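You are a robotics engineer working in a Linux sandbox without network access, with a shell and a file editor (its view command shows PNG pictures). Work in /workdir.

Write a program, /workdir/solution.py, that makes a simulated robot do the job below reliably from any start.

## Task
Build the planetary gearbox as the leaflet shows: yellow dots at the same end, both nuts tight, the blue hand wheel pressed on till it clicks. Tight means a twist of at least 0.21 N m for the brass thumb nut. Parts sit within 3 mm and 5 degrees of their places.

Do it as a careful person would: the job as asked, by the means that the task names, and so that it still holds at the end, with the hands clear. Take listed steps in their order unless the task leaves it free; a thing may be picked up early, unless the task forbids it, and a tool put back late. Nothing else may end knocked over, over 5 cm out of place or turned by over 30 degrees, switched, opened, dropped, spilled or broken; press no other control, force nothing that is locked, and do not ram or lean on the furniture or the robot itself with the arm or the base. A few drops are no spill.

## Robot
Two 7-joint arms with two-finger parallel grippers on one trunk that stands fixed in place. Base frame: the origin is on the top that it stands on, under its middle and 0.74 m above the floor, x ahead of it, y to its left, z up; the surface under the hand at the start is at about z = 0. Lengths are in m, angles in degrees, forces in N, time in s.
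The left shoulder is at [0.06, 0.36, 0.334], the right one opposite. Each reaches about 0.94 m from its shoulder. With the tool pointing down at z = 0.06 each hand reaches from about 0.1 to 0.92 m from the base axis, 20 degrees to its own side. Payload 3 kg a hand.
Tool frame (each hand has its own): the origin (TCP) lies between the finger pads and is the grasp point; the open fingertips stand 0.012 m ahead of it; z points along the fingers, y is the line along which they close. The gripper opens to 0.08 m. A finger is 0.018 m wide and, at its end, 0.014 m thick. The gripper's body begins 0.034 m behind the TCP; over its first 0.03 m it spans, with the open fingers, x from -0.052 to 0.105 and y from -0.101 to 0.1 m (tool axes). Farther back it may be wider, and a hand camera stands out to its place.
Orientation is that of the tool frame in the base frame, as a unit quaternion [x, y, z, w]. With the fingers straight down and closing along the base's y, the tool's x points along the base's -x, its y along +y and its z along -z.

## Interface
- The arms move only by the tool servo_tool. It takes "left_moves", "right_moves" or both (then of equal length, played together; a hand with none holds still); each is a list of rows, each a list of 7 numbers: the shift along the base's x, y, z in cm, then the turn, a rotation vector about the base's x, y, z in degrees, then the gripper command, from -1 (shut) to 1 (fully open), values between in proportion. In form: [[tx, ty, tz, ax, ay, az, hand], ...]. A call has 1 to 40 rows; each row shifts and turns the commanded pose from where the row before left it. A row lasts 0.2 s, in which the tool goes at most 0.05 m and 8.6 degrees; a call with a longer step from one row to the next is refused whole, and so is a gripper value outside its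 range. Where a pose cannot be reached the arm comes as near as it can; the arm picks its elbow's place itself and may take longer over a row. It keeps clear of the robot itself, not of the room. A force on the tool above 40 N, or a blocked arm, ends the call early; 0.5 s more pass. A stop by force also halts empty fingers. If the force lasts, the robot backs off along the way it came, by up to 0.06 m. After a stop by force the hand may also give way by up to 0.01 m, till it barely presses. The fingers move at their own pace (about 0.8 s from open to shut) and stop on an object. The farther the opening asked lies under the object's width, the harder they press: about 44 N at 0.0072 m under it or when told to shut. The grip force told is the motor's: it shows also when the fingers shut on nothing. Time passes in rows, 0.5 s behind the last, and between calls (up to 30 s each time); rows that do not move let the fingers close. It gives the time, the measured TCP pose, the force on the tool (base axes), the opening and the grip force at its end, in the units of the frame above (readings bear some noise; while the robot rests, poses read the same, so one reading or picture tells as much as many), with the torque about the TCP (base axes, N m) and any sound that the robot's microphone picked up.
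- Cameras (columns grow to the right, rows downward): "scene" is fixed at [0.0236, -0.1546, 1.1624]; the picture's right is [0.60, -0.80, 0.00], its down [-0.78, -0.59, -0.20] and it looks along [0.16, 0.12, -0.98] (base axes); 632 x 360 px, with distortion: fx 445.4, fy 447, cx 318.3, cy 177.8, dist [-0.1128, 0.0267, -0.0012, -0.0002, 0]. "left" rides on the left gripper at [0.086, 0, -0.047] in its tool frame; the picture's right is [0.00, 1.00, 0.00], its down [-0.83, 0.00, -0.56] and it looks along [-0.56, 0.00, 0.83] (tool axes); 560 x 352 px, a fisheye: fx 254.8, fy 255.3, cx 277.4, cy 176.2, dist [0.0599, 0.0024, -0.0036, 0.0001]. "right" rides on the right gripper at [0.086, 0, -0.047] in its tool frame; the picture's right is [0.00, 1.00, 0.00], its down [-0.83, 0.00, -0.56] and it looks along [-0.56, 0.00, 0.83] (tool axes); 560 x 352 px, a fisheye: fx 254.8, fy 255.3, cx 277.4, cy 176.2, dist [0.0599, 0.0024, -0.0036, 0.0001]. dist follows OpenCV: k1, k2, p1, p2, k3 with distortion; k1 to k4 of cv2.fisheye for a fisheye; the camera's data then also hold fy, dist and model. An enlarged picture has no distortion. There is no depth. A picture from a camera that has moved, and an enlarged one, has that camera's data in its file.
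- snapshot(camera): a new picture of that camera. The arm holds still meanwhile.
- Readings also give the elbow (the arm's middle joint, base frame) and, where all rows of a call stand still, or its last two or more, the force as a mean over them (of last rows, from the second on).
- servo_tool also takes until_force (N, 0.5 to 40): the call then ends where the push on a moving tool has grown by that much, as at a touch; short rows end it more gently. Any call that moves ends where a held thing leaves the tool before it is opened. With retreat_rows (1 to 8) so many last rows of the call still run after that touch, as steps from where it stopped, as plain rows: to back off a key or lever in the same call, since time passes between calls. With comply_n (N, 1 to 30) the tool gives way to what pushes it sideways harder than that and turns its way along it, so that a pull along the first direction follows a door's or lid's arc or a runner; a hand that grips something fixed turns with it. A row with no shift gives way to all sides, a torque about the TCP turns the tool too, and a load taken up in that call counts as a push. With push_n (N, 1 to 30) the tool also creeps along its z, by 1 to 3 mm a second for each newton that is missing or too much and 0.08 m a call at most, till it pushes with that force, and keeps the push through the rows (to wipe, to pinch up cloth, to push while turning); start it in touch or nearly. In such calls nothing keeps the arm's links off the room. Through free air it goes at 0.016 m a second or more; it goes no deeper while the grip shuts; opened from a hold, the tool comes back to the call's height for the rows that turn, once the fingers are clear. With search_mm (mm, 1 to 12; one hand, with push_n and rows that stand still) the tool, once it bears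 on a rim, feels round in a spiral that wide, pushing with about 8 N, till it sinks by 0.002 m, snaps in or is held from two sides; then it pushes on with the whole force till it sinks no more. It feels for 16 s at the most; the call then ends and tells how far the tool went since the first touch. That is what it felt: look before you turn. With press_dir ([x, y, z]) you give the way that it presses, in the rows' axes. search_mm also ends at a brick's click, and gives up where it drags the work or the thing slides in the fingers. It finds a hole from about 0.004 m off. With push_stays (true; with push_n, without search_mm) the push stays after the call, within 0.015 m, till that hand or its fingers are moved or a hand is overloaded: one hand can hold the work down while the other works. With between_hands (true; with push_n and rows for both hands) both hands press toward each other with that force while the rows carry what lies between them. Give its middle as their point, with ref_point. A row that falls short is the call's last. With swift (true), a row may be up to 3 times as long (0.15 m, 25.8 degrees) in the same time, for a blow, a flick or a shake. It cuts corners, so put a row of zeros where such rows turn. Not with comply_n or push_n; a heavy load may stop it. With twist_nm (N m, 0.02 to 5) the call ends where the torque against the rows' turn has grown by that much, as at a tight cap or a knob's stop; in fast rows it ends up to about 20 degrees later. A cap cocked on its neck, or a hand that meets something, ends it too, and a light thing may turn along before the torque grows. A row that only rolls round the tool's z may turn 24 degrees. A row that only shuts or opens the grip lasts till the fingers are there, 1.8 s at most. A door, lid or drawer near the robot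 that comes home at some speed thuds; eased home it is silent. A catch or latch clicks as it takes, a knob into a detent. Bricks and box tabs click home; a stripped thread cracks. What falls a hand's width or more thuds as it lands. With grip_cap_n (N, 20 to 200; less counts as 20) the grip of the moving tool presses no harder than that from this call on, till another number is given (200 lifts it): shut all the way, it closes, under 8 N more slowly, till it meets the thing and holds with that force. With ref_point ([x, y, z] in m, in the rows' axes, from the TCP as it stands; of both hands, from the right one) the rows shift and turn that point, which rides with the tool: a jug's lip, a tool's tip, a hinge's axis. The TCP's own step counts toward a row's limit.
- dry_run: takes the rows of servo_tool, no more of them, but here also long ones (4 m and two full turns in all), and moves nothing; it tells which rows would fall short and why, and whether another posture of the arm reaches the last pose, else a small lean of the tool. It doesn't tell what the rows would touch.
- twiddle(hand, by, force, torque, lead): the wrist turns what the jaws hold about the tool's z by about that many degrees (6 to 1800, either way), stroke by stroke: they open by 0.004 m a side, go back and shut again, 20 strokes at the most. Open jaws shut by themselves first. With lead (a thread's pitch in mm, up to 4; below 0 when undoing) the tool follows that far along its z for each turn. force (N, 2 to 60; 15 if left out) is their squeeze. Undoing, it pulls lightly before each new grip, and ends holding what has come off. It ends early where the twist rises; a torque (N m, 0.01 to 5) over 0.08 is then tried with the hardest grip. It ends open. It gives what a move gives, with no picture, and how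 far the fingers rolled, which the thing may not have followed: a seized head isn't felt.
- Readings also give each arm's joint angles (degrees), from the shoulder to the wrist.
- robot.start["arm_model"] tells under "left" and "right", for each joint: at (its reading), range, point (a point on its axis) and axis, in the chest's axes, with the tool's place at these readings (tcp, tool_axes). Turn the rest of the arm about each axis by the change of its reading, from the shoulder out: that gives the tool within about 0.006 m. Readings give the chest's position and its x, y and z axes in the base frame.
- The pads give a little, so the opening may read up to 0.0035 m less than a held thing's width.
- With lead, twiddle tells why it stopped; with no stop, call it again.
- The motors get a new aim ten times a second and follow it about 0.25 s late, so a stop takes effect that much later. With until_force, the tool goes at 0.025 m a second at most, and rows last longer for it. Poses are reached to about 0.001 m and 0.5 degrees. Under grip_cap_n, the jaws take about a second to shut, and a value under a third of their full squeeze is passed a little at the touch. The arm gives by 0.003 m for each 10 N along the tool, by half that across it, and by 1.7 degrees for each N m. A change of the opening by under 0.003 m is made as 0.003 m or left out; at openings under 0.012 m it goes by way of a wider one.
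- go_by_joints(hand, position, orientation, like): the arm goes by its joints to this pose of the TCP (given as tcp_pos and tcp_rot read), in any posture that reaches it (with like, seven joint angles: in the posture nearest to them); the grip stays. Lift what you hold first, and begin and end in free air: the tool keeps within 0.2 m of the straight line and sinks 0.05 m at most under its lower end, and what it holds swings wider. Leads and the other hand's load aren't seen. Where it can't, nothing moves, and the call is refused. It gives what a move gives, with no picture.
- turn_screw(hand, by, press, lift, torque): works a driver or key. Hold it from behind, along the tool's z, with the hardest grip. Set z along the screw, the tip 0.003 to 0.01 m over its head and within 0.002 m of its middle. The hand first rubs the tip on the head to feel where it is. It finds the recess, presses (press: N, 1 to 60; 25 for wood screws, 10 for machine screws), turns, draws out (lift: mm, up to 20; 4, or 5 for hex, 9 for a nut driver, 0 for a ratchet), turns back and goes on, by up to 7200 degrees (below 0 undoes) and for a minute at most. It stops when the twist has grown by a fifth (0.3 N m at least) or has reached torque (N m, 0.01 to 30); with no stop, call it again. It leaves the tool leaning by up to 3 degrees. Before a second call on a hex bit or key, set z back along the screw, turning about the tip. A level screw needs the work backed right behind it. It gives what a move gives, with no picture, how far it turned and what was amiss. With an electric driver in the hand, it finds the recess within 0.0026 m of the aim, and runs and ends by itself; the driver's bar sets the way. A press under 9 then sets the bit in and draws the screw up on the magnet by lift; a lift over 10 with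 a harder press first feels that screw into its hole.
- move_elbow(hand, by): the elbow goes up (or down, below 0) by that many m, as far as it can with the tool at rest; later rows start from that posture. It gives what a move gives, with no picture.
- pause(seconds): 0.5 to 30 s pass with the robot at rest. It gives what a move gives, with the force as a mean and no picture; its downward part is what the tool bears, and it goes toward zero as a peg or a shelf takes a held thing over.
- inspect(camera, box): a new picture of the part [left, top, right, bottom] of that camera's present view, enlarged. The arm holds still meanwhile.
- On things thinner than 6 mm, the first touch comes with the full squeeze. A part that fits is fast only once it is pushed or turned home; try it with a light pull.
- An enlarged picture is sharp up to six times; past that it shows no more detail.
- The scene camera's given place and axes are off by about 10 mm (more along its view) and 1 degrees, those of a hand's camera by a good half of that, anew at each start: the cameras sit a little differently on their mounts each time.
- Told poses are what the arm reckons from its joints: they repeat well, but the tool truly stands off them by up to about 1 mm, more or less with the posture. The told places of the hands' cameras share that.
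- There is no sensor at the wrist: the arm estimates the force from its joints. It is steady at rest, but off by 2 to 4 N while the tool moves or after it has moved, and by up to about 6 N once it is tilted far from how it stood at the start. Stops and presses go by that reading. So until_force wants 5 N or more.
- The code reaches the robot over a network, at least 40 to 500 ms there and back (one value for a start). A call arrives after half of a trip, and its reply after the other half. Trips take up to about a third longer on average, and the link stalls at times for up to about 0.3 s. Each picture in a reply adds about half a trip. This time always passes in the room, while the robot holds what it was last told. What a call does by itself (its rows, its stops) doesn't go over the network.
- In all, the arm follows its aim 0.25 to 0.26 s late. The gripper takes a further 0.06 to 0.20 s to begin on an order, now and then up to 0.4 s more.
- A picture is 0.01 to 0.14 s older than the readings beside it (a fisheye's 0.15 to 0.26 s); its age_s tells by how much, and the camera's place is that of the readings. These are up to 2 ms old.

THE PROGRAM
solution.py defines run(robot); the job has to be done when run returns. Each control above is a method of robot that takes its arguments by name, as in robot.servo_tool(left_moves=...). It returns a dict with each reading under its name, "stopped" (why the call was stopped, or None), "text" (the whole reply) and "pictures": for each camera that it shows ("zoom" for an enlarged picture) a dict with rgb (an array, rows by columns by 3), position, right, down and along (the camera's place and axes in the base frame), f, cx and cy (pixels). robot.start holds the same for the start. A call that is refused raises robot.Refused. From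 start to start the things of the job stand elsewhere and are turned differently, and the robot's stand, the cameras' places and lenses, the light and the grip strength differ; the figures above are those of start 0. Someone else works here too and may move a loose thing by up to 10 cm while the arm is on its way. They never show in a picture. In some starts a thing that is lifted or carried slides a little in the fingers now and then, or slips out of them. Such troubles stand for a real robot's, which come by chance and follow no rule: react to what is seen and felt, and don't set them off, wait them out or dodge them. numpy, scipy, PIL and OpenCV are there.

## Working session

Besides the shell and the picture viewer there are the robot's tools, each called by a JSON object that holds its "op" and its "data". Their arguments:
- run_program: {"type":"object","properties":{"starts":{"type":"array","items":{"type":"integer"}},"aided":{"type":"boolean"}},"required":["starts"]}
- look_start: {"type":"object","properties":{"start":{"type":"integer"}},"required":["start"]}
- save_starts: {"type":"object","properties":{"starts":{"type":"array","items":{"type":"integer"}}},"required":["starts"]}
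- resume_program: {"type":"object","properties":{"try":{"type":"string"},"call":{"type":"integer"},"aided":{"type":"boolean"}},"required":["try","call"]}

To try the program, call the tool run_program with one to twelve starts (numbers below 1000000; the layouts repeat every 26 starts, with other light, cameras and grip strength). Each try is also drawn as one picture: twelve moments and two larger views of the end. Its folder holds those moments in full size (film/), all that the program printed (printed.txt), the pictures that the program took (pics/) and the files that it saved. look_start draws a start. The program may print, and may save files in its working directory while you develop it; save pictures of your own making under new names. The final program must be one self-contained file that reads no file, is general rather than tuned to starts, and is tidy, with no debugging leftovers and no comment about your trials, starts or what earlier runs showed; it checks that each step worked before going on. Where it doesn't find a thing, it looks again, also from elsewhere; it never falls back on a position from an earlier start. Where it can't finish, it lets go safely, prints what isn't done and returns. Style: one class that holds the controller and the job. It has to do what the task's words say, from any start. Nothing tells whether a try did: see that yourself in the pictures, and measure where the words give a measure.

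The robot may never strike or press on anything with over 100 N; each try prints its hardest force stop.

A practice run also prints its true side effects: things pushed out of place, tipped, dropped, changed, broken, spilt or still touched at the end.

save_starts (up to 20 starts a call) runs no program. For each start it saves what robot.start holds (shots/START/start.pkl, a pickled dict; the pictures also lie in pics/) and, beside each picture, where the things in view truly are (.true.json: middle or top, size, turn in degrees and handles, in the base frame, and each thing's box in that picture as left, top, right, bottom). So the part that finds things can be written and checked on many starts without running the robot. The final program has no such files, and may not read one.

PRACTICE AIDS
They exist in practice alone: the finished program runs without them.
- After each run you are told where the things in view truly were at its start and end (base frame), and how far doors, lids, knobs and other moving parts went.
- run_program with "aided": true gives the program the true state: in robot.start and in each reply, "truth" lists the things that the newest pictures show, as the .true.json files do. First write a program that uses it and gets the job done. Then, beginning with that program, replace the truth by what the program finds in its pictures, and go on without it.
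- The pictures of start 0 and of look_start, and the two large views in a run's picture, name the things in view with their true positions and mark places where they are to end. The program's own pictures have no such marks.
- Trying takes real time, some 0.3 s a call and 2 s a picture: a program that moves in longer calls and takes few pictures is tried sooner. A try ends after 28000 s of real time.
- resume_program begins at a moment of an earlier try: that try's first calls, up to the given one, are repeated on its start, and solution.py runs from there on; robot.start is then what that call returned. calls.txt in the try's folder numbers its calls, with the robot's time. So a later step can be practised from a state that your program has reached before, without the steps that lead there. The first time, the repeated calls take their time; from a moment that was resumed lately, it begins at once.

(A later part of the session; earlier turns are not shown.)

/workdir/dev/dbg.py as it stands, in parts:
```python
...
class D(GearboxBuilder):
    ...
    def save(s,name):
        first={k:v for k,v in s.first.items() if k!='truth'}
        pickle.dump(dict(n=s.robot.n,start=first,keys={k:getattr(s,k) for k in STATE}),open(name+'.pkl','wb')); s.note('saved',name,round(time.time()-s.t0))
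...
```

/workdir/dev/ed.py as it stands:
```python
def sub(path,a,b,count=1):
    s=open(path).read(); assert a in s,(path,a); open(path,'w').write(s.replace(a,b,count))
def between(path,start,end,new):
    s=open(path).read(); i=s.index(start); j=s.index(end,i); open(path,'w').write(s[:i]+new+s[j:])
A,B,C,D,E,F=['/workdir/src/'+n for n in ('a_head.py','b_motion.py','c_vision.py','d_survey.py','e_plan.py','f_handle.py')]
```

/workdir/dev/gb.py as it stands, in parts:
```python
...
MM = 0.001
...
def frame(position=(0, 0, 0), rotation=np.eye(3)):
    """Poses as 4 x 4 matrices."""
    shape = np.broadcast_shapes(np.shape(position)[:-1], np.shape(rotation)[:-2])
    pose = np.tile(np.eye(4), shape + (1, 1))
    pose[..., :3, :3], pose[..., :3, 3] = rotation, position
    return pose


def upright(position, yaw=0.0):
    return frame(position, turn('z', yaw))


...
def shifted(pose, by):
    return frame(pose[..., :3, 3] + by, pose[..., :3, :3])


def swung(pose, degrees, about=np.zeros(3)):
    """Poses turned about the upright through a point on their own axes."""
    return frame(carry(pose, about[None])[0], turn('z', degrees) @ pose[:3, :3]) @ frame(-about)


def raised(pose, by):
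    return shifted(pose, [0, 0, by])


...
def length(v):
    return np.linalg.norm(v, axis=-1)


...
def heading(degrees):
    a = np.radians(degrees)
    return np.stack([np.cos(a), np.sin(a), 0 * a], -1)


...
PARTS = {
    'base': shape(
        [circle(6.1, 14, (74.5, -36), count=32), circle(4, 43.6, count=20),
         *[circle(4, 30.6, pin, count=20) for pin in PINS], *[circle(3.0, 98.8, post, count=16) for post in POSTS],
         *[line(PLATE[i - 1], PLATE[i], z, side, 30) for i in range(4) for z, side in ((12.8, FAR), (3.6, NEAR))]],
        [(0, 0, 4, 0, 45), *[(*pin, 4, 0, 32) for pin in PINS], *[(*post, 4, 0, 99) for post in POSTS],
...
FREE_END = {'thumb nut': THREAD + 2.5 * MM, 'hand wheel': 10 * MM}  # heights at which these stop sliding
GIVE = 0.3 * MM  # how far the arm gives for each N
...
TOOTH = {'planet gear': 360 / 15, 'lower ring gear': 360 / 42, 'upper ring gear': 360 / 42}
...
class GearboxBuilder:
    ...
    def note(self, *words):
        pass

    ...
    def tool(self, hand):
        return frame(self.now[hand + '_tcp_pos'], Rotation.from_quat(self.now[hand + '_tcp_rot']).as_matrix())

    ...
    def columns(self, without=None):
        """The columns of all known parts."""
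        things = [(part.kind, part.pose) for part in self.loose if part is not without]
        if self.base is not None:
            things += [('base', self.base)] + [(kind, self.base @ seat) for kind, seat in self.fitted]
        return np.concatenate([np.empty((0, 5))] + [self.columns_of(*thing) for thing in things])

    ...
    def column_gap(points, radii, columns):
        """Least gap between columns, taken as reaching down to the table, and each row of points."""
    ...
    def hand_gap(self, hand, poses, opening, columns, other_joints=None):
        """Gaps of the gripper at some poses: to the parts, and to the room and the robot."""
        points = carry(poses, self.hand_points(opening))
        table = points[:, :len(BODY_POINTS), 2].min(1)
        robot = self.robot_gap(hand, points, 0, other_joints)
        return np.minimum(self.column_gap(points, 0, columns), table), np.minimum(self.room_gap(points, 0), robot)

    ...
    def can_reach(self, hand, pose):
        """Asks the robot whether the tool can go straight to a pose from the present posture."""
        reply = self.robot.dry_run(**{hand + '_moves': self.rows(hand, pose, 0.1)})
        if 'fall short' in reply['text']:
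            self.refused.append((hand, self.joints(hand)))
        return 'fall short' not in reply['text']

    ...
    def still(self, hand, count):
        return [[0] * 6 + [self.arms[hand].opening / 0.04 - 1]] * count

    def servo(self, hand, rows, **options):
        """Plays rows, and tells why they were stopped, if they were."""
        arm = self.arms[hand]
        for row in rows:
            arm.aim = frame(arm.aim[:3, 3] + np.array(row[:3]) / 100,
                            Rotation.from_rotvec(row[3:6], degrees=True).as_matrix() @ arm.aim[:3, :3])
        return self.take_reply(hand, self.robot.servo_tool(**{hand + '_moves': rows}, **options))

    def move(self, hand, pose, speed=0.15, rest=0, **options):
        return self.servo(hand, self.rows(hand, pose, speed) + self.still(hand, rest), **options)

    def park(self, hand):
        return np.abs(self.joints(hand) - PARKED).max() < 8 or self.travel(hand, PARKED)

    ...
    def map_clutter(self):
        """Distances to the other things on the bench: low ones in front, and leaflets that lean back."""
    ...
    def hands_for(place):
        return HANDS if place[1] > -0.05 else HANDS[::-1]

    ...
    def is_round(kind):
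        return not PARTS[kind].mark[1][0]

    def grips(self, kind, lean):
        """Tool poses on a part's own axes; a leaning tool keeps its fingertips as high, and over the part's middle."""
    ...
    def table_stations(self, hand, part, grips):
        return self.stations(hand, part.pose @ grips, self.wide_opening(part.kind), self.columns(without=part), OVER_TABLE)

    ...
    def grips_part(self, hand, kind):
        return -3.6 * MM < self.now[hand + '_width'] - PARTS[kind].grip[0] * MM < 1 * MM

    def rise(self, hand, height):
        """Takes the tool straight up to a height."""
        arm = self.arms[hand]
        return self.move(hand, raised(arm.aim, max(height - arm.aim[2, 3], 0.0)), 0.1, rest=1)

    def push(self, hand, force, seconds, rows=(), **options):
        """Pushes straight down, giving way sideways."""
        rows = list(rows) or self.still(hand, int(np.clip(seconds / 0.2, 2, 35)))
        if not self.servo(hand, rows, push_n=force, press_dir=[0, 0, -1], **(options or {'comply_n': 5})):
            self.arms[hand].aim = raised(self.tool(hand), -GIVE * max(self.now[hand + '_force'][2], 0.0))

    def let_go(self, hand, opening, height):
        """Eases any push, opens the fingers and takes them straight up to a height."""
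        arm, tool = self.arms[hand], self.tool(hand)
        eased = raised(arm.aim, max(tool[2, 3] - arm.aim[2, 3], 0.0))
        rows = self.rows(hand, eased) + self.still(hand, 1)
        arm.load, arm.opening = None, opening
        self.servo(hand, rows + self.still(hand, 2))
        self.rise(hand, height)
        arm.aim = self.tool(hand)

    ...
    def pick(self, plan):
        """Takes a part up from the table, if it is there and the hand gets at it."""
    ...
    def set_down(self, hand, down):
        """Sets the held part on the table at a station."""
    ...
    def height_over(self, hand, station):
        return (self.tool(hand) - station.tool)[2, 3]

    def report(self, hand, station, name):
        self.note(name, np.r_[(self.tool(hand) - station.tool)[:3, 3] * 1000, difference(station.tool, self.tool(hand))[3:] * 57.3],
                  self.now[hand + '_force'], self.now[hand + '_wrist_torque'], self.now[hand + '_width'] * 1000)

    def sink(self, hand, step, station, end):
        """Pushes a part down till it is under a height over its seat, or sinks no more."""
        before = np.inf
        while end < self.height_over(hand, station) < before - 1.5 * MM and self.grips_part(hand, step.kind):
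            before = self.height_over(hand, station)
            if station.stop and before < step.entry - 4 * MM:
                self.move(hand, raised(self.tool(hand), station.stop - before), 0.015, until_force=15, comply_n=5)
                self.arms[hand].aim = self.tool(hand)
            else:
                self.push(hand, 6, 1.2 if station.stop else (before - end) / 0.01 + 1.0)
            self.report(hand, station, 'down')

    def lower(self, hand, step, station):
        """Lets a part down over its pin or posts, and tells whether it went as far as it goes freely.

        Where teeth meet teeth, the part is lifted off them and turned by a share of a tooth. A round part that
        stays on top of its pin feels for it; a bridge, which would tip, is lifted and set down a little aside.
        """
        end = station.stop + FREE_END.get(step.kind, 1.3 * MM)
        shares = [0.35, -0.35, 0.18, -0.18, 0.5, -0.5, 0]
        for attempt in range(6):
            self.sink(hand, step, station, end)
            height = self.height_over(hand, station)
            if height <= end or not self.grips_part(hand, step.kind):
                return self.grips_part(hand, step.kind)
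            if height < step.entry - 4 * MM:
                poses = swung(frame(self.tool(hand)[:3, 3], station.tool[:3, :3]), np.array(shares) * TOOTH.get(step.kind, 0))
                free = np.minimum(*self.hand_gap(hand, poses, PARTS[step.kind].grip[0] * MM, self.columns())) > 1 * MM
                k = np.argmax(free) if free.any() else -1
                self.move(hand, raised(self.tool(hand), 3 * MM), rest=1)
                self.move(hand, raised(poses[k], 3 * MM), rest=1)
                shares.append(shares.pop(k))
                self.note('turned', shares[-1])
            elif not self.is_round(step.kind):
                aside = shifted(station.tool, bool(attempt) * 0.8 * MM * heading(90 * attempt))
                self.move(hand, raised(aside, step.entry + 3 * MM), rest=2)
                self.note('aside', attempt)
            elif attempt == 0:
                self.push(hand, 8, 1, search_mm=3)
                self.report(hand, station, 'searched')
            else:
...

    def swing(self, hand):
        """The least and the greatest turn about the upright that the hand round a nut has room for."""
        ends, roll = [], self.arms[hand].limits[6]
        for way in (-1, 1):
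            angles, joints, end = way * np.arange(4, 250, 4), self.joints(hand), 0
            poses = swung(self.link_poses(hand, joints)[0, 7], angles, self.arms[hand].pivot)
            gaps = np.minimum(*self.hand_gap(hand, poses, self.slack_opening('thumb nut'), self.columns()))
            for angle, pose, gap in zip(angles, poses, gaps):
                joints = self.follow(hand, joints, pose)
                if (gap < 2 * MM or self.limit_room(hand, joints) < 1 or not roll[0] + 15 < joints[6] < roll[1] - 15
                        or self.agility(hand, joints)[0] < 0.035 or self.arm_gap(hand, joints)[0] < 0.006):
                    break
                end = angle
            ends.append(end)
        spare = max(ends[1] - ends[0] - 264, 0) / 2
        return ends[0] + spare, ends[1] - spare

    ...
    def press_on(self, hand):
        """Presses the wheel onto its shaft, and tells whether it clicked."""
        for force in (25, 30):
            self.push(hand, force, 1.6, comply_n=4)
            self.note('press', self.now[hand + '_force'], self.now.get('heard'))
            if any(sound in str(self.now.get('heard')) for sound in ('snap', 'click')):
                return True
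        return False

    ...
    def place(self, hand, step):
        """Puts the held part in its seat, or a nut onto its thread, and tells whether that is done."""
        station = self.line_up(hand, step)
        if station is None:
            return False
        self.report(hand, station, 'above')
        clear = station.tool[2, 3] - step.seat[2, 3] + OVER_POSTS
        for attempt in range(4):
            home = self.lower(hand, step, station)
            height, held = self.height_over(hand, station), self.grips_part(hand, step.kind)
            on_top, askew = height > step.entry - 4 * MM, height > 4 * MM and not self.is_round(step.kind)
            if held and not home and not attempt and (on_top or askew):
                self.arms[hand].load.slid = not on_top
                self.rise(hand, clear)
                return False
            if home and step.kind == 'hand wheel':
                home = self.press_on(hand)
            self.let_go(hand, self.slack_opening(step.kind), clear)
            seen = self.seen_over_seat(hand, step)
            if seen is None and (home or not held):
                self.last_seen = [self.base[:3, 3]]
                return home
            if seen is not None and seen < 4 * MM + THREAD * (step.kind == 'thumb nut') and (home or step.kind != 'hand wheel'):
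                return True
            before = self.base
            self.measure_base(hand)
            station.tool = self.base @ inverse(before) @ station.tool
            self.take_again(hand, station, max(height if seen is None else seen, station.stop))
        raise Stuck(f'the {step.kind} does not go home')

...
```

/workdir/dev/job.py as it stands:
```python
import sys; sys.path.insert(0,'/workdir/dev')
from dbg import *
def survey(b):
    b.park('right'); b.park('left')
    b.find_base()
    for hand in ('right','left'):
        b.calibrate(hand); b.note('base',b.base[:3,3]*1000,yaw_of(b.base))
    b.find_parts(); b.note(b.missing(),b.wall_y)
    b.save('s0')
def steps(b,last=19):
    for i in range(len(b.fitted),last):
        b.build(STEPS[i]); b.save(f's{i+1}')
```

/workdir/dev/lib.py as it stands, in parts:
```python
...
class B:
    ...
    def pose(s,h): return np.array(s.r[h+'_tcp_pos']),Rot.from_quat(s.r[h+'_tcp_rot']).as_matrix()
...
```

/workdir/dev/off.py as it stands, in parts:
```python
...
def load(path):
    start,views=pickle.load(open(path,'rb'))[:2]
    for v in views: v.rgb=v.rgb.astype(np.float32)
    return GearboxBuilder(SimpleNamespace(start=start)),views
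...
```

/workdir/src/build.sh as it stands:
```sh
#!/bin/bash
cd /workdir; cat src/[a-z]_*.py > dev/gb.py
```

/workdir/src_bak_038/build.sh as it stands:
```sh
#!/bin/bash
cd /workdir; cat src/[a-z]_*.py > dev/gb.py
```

```bash
cd /workdir; python3 - <<'E'
import sys; sys.path.insert(0,'dev')
from ed import *
between(F,"    def sink(self","    def swing(self",'''    def sink(self, hand, step, station, end):
        """Takes a part down till it is under a height over its seat, or sinks no more.

        It is guided onto its pin in a firm stroke of set length, and then pushed lightly.
        """
        arm, before = self.arms[hand], np.inf
        while end < self.height_over(hand, station) < before - 1.5 * MM and self.grips_part(hand, step.kind):
            before = self.height_over(hand, station)
            if before > step.entry - 4 * MM:
                self.move(hand, raised(arm.aim, step.entry - 7 * MM - before), 0.007, rest=1, until_force=12, comply_n=5)
                arm.aim = self.tool(hand)
            elif station.stop:
                self.move(hand, raised(arm.aim, station.stop - before), 0.015, until_force=15, comply_n=5)
                arm.aim = self.tool(hand)
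            else:
                self.push(hand, 6, (before - end) / 0.01 + 1.0)
            self.report(hand, station, 'down')

    def lower(self, hand, step, station):
        """Lets a part down over its pin or posts, and tells whether it went as far as it goes freely.

        A part that stays on top is lifted and set down a little aside. Where teeth meet teeth,
        it is lifted off them and turned by a share of a tooth.
        """
        end = station.stop + FREE_END.get(step.kind, 1.3 * MM)
        shares = [0.35, -0.35, 0.18, -0.18, 0.5, -0.5, 0]
        for attempt in range(6):
            self.sink(hand, step, station, end)
            height = self.height_over(hand, station)
            if height <= end or not self.grips_part(hand, step.kind):
                return self.grips_part(hand, step.kind)
            self.move(hand, raised(self.tool(hand), 3 * MM), rest=1)
            if height > step.entry - 4 * MM:
                aside = bool(attempt) * (1.3 if self.is_round(step.kind) else 0.8) * MM * heading(144 * attempt)
                self.move(hand, raised(shifted(station.tool, aside), step.entry + 3 * MM), rest=2)
                self.note('aside', attempt)
                continue
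            poses = swung(frame(self.tool(hand)[:3, 3], station.tool[:3, :3]), np.array(shares) * TOOTH.get(step.kind, 0))
            free = np.minimum(*self.hand_gap(hand, poses, PARTS[step.kind].grip[0] * MM, self.columns())) > 1 * MM
            k = np.argmax(free) if free.any() else -1
            self.move(hand, poses[k], rest=1)
            shares.append(shares.pop(k))
            self.note('turned', shares[-1])
        return False

''')
sub(F,'''            on_top, askew = height > step.entry - 4 * MM, height > 4 * MM and not self.is_round(step.kind)
            if held and not home and not attempt and (on_top or askew):
                self.arms[hand].load.slid = not on_top
''','''            if held and not home and not attempt and height > (step.entry if self.is_round(step.kind) else 8 * MM):
                self.arms[hand].load.slid = True
''')
between(F,"    def push(self","    def let_go",'''    def push(self, hand, force, seconds):
        """Pushes straight down, giving way sideways."""
        rows = self.still(hand, int(np.clip(seconds / 0.2, 2, 35)))
        if not self.servo(hand, rows, push_n=force, press_dir=[0, 0, -1], comply_n=5):
            self.arms[hand].aim = raised(self.tool(hand), -GIVE * max(self.now[hand + '_force'][2], 0.0))

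''')
sub(F,"self.push(hand, force, 1.6, comply_n=4)","self.push(hand, force, 1.6)")
E
bash src/build.sh; cat > solution.py <<'E'
import os; os.environ['OMP_NUM_THREADS']='1'; os.environ['OPENBLAS_NUM_THREADS']='1'
import sys; sys.path.insert(0,'/workdir/dev')
from job import *
def run(robot):
    b=D(robot); b.limit=1500; b.survey(); rng=np.random.default_rng(int(b.base[0,3]*1e6))
    t0=time.time(); out=[]
    for rnd in range(3):
      for part in list(b.loose):
        if getattr(part,'bad',0) or time.time()-t0>700: continue
        if 'ring gear' in part.kind and rnd: continue
        b.refused=[]; best=None
        for hand in b.hands_for(part.pose[:3,3]):
            g=b.grips(part.kind,0); st=b.table_stations(hand,part,g)
            if st: k=min(st,key=lambda k:st[k].cost); best=SimpleNamespace(hand=hand,part=part,grip=g[k],joints=st[k].joints,detour=False); break
        if not best: continue
        b.pick(best); hand=best.hand; arm=b.arms[hand]
        if not arm.load: continue
        v=rng.uniform(.12,.24); up=rng.uniform(0,.04); b.rise(hand,arm.aim[2,3]+up); T=arm.aim
        opts=[]
        for a in range(0,360,20):
            d=heading(a); P=shifted(T,d*np.linspace(0,v*1.0,6)[:,None]); land=(T[:3,3]+d*v*.85)*[1,1,0]
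            g1,g2=b.hand_gap(hand,P,.08,b.columns())
            if min(g1.min(),g2.min())>.015 and .15<land[0]<.44 and b.wall_y+.1<land[1]<.35: opts.append((b.column_gap(land[None,None],0,b.columns())[0]+rng.uniform(0,.01),a))
        ok=False
        for _,a in sorted(opts)[::-1][:3]:
            if b.can_reach(hand,shifted(T,heading(a)*v)): ok=True; break
        if not ok: b.set_down(hand,arm.load.source); continue
        d=heading(a)*v*20; w=min(.08,PARTS[part.kind].grip[0]*MM+.02); rot=rng.uniform(-6,6)
        rows=[[*d.tolist(),0,0,rot,-1]]*2+[[*d.tolist(),0,0,rot,w/.04-1]]*3+[[0]*6+[w/.04-1]]*5
        arm.opening=w; arm.load=None; b.servo(hand,rows); b.rise(hand,.2)
        land=(T[:3,3]+heading(a)*v*.8)*[1,1,0]
        r=b.robot.snapshot(camera=hand); Tt=r['truth']; Tt=Tt['things'] if isinstance(Tt,dict) else Tt
        c=[t for t in Tt if part.kind in t['name'] and 'centre' in t and all(length(np.array(t['centre'][:2])-p.pose[:2,3])>.006 for p in b.loose if p.kind==part.kind)]
        if not c: out.append(f'{part.kind}:?'); b.note('DROP',part.kind,'unseen'); continue
        t=min(c,key=lambda t:length(np.array(t['centre'])-land)); cc=np.array(t['centre'])
        b.note('DROP',part.kind,round(v,2),round(up,3),(cc-land)*1000,{k:x for k,x in t.items() if k not in('name','box','handles')})
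        out.append(f"{part.kind[:6]}:{t.get('tilt')}")
        part.pose=upright(cc*[1,1,0],t.get('yaw',0)); part.bad=t.get('tilt',0)>8 or not b.is_round(part.kind); part.truth=t
        if not b.is_round(part.kind): part.pose=part.pose@upright([-.004,0,0])
        b.loose.append(part); b.map_clutter()
    b.park('left'); b.park('right'); b.save('dropped'); print(*out)
E
```

```text
(no output)
```

{"op": "run_program", "data": {"starts": [2,12,22,24], "aided": true}}

```text
start 2: the program ran to its end; ended at 729 s after 392 calls; force stops 0; side effects: none; picture: runs/047_start2/film.png
truly, at the start (base frame, m): gearbox base middle [0.289, -0.074, 0.049], turned 6.0 degrees; sun gear middle [0.155, 0.055, 0.01], turned 98.0 degrees; planet gear middle [0.106, -0.011, 0.01], turned 99.0 degrees; planet gear middle [0.079, 0.138, 0.01], turned 78.0 degrees; planet gear middle [0.149, 0.226, 0.01], turned 35.0 degrees; planet gear middle [0.283, 0.074, 0.01], turned 156.0 degrees; planet gear middle [0.341, 0.193, 0.01], turned -21.0 degrees; planet gear middle [0.367, 0.258, 0.01], turned -17.0 degrees; lower ring gear middle [0.478, 0.198, 0.032], turned 31.0 degrees; upper ring gear middle [0.554, -0.407, 0.027], turned 63.0 degrees; pin bridge middle [0.457, -0.027, 0.013], turned -90.0 degrees; bearing bridge middle [0.41, -0.197, 0.004], turned 11.0 degrees; spacer sleeve middle [0.374, -0.383, 0.013], turned -117.0 degrees; spacer sleeve middle [0.182, -0.289, 0.013], turned -93.0 degrees; spacer sleeve middle [0.331, -0.268, 0.013], turned 41.0 degrees; spacer sleeve middle [0.236, -0.211, 0.013], turned 172.0 degrees
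truly, at the end (base frame, m): gearbox base middle [0.289, -0.074, 0.049], turned 6.0 degrees; sun gear middle [0.251, 0.322, 0.011], turned -167.0 degrees; planet gear middle [0.106, -0.011, 0.01], turned 99.0 degrees; planet gear middle [0.235, 0.28, 0.01], turned 92.0 degrees; planet gear middle [0.149, 0.226, 0.01], turned 35.0 degrees; planet gear middle [0.432, -0.059, 0.012], turned 64.0 degrees; planet gear middle [0.338, 0.193, 0.01], turned -20.0 degrees; planet gear middle [0.213, 0.075, 0.01], turned -8.0 degrees; lower ring gear middle [0.349, 0.149, 0.041], turned 49.0 degrees; upper ring gear middle [0.468, -0.335, 0.027], turned 45.0 degrees; pin bridge middle [0.443, 0.05, 0.013], turned -99.0 degrees; bearing bridge middle [0.349, -0.243, 0.004], turned 41.0 degrees; spacer sleeve middle [0.279, -0.226, 0.009], turned -145.0 degrees; spacer sleeve middle [0.182, -0.289, 0.013], turned -93.0 degrees; spacer sleeve middle [0.362, -0.31, 0.013], turned 16.0 degrees; spacer sleeve middle [0.31, -0.212, 0.013], turned -177.0 degrees
lower :12 pin br:0 upper :0 spacer:0 planet:0 planet:0 sun ge:0 planet:0 hand wheel:? spacer:90 spacer:0 ball bearing:? planet:0 planet:0 sun ge:0 planet:0 planet:0 planet:132 sun ge:123

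start 12: the program ran to its end; ended at 686 s after 462 calls; force stops 0; side effects: none; picture: runs/047_start12/film.png
truly, at the start (base frame, m): gearbox base middle [0.306, -0.214, 0.049], turned -87.0 degrees; sun gear middle [0.151, -0.057, 0.01], turned -151.0 degrees; planet gear middle [0.095, 0.039, 0.01], turned 130.0 degrees; planet gear middle [0.194, 0.104, 0.01], turned 150.0 degrees; planet gear middle [0.127, 0.237, 0.01], turned -9.0 degrees; planet gear middle [0.174, 0.011, 0.01], turned -56.0 degrees; planet gear middle [0.255, 0.059, 0.01], turned -153.0 degrees; planet gear middle [0.332, 0.101, 0.01], turned -99.0 degrees; lower ring gear middle [0.447, 0.078, 0.032], turned -59.0 degrees; upper ring gear middle [0.459, -0.584, 0.027], turned -30.0 degrees; pin bridge middle [0.463, -0.094, 0.013], turned 102.0 degrees; bearing bridge middle [0.447, -0.311, 0.004], turned -89.0 degrees; spacer sleeve middle [0.402, -0.202, 0.013], turned -17.0 degrees; spacer sleeve middle [0.524, -0.464, 0.013], turned 172.0 degrees; spacer sleeve middle [0.167, -0.205, 0.013], turned -44.0 degrees; spacer sleeve middle [0.172, -0.162, 0.013], turned 107.0 degrees
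truly, at the end (base frame, m): gearbox base middle [0.306, -0.214, 0.049], turned -87.0 degrees; sun gear middle [0.151, -0.058, 0.01], turned -150.0 degrees; planet gear middle [0.095, 0.039, 0.01], turned 130.0 degrees; planet gear middle [0.352, 0.277, 0.012], turned 133.0 degrees; planet gear middle [0.127, 0.237, 0.01], turned -9.0 degrees; planet gear middle [0.21, -0.057, 0.01], turned -55.0 degrees; planet gear middle [0.36, -0.005, 0.01], turned -167.0 degrees; planet gear middle [0.41, -0.024, 0.01], turned -78.0 degrees; lower ring gear middle [0.395, 0.166, 0.032], turned -60.0 degrees; upper ring gear middle [0.382, -0.579, 0.027], turned -31.0 degrees; pin bridge middle [0.459, -0.192, 0.013], turned 91.0 degrees; bearing bridge middle [0.406, -0.387, 0.004], turned -79.0 degrees; spacer sleeve middle [0.306, -0.068, 0.013], turned -22.0 degrees; spacer sleeve middle [0.429, -0.48, 0.009], turned -171.0 degrees; spacer sleeve middle [0.104, -0.151, 0.013], turned -44.0 degrees; spacer sleeve middle [0.251, 0.059, 0.033], turned 125.0 degrees
bearin:0 lower :0 upper :0 pin br:0 thumb nut:? spacer:0 spacer:0 thumb nut:? planet:0 planet:0 spacer:90 planet:0 planet:0 hand wheel:? spacer:0 spacer:0 planet:0 ball bearing:? planet:0 planet:9 planet:0

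start 22: the program ran to its end; ended at 663 s after 467 calls; force stops 0; side effects: none; picture: runs/047_start22/film.png
truly, at the start (base frame, m): gearbox base middle [0.208, -0.104, 0.049], turned 2.0 degrees; sun gear middle [0.115, 0.096, 0.01], turned 128.0 degrees; planet gear middle [0.172, 0.046, 0.01], turned 76.0 degrees; planet gear middle [0.114, 0.211, 0.01], turned -30.0 degrees; planet gear middle [0.33, 0.25, 0.01], turned 101.0 degrees; planet gear middle [0.343, 0.117, 0.01], turned 172.0 degrees; planet gear middle [0.233, 0.14, 0.01], turned 178.0 degrees; planet gear middle [0.275, 0.27, 0.01], turned 173.0 degrees; lower ring gear middle [0.457, 0.207, 0.032], turned -132.0 degrees; upper ring gear middle [0.525, -0.404, 0.027], turned 22.0 degrees; pin bridge middle [0.36, 0.0, 0.013], turned 88.0 degrees; bearing bridge middle [0.422, -0.188, 0.004], turned -82.0 degrees; spacer sleeve middle [0.489, -0.147, 0.013], turned 22.0 degrees; spacer sleeve middle [0.454, -0.013, 0.013], turned -21.0 degrees; spacer sleeve middle [0.327, -0.173, 0.013], turned 167.0 degrees; spacer sleeve middle [0.497, -0.273, 0.013], turned 102.0 degrees
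truly, at the end (base frame, m): gearbox base middle [0.208, -0.104, 0.049], turned 2.0 degrees; sun gear middle [0.261, 0.133, 0.01], turned 137.0 degrees; planet gear middle [0.212, 0.078, 0.01], turned 72.0 degrees; planet gear middle [0.114, 0.211, 0.01], turned -30.0 degrees; planet gear middle [0.218, 0.225, 0.01], turned -94.0 degrees; planet gear middle [0.363, 0.074, 0.01], turned 154.0 degrees; planet gear middle [0.291, 0.276, 0.013], turned -125.0 degrees; planet gear middle [0.339, 0.282, 0.01], turned 166.0 degrees; lower ring gear middle [0.439, 0.108, 0.032], turned -124.0 degrees; upper ring gear middle [0.453, -0.288, 0.039], turned 29.0 degrees; pin bridge middle [0.343, -0.07, 0.013], turned 89.0 degrees; bearing bridge middle [0.407, -0.102, 0.004], turned -88.0 degrees; spacer sleeve middle [0.403, -0.211, 0.009], turned 56.0 degrees; spacer sleeve middle [0.332, 0.124, 0.013], turned -17.0 degrees; spacer sleeve middle [0.242, -0.239, 0.013], turned 170.0 degrees; spacer sleeve middle [0.498, -0.272, 0.013], turned 102.0 degrees
lower :0 bearin:0 upper :16 spacer:0 spacer:0 planet:0 planet:0 planet:0 ball bearing:? planet:0 sun ge:0 thumb nut:? spacer:0 thumb nut:? hand wheel:? spacer:0 spacer:0 planet:0 planet:0 planet:0 planet:0 sun ge:0 spacer:90 spacer:0 planet:132 planet:0

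start 24: the program ran to its end; ended at 714 s after 407 calls; force stops 0; side effects: none; picture: runs/047_start24/film.png
truly, at the start (base frame, m): gearbox base middle [0.29, -0.084, 0.049], turned -91.0 degrees; sun gear middle [0.2, 0.008, 0.01], turned 11.0 degrees; planet gear middle [0.12, 0.066, 0.01], turned 55.0 degrees; planet gear middle [0.069, 0.16, 0.01], turned -136.0 degrees; planet gear middle [0.21, 0.148, 0.01], turned 137.0 degrees; planet gear middle [0.249, 0.081, 0.01], turned 175.0 degrees; planet gear middle [0.301, 0.196, 0.01], turned -102.0 degrees; planet gear middle [0.214, 0.31, 0.01], turned -25.0 degrees; lower ring gear middle [0.48, 0.209, 0.032], turned -101.0 degrees; upper ring gear middle [0.458, -0.359, 0.027], turned -174.0 degrees; pin bridge middle [0.437, 0.018, 0.013], turned -101.0 degrees; bearing bridge middle [0.441, -0.163, 0.004], turned 114.0 degrees; spacer sleeve middle [0.088, -0.158, 0.013], turned 146.0 degrees; spacer sleeve middle [0.189, -0.307, 0.013], turned 31.0 degrees; spacer sleeve middle [0.247, -0.322, 0.013], turned -80.0 degrees; spacer sleeve middle [0.315, -0.413, 0.013], turned 111.0 degrees
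truly, at the end (base frame, m): gearbox base middle [0.29, -0.084, 0.049], turned -91.0 degrees; sun gear middle [0.221, 0.117, 0.013], turned 42.0 degrees; planet gear middle [0.172, 0.11, 0.01], turned 70.0 degrees; planet gear middle [0.163, 0.193, 0.01], turned -152.0 degrees; planet gear middle [0.415, 0.22, 0.01], turned 137.0 degrees; planet gear middle [0.274, 0.102, 0.01], turned 149.0 degrees; planet gear middle [0.332, 0.109, 0.01], turned 97.0 degrees; planet gear middle [0.273, 0.324, 0.01], turned -24.0 degrees; lower ring gear middle [0.432, 0.293, 0.032], turned -110.0 degrees; upper ring gear middle [0.395, -0.338, 0.031], turned 175.0 degrees; pin bridge middle [0.419, -0.096, 0.013], turned -103.0 degrees; bearing bridge middle [0.395, -0.246, 0.004], turned 121.0 degrees; spacer sleeve middle [0.14, -0.068, 0.013], turned 141.0 degrees; spacer sleeve middle [0.189, -0.307, 0.013], turned 31.0 degrees; spacer sleeve middle [0.235, -0.302, 0.013], turned -90.0 degrees; spacer sleeve middle [0.315, -0.413, 0.013], turned 111.0 degrees
bearin:0 lower :0 upper :5 pin br:0 thumb nut:? spacer:0 sun ge:90 planet:0 planet:0 thumb nut:? planet:180 spacer:0 planet:0 planet:0 hand wheel:? spacer:0 planet:180 planet:0 ball bearing:? spacer:0
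```

```bash
cd /workdir && ls && wc -l src/*.py && cat src/build.sh
```

```text
dev
pics
runs
shots
solution.py
src
src_bak_038
start0
  301 src/a_head.py
  391 src/b_motion.py
  159 src/c_vision.py
  319 src/d_survey.py
  143 src/e_plan.py
  483 src/f_handle.py
 1796 total
#!/bin/bash
cd /workdir; cat src/[a-z]_*.py > dev/gb.py
```

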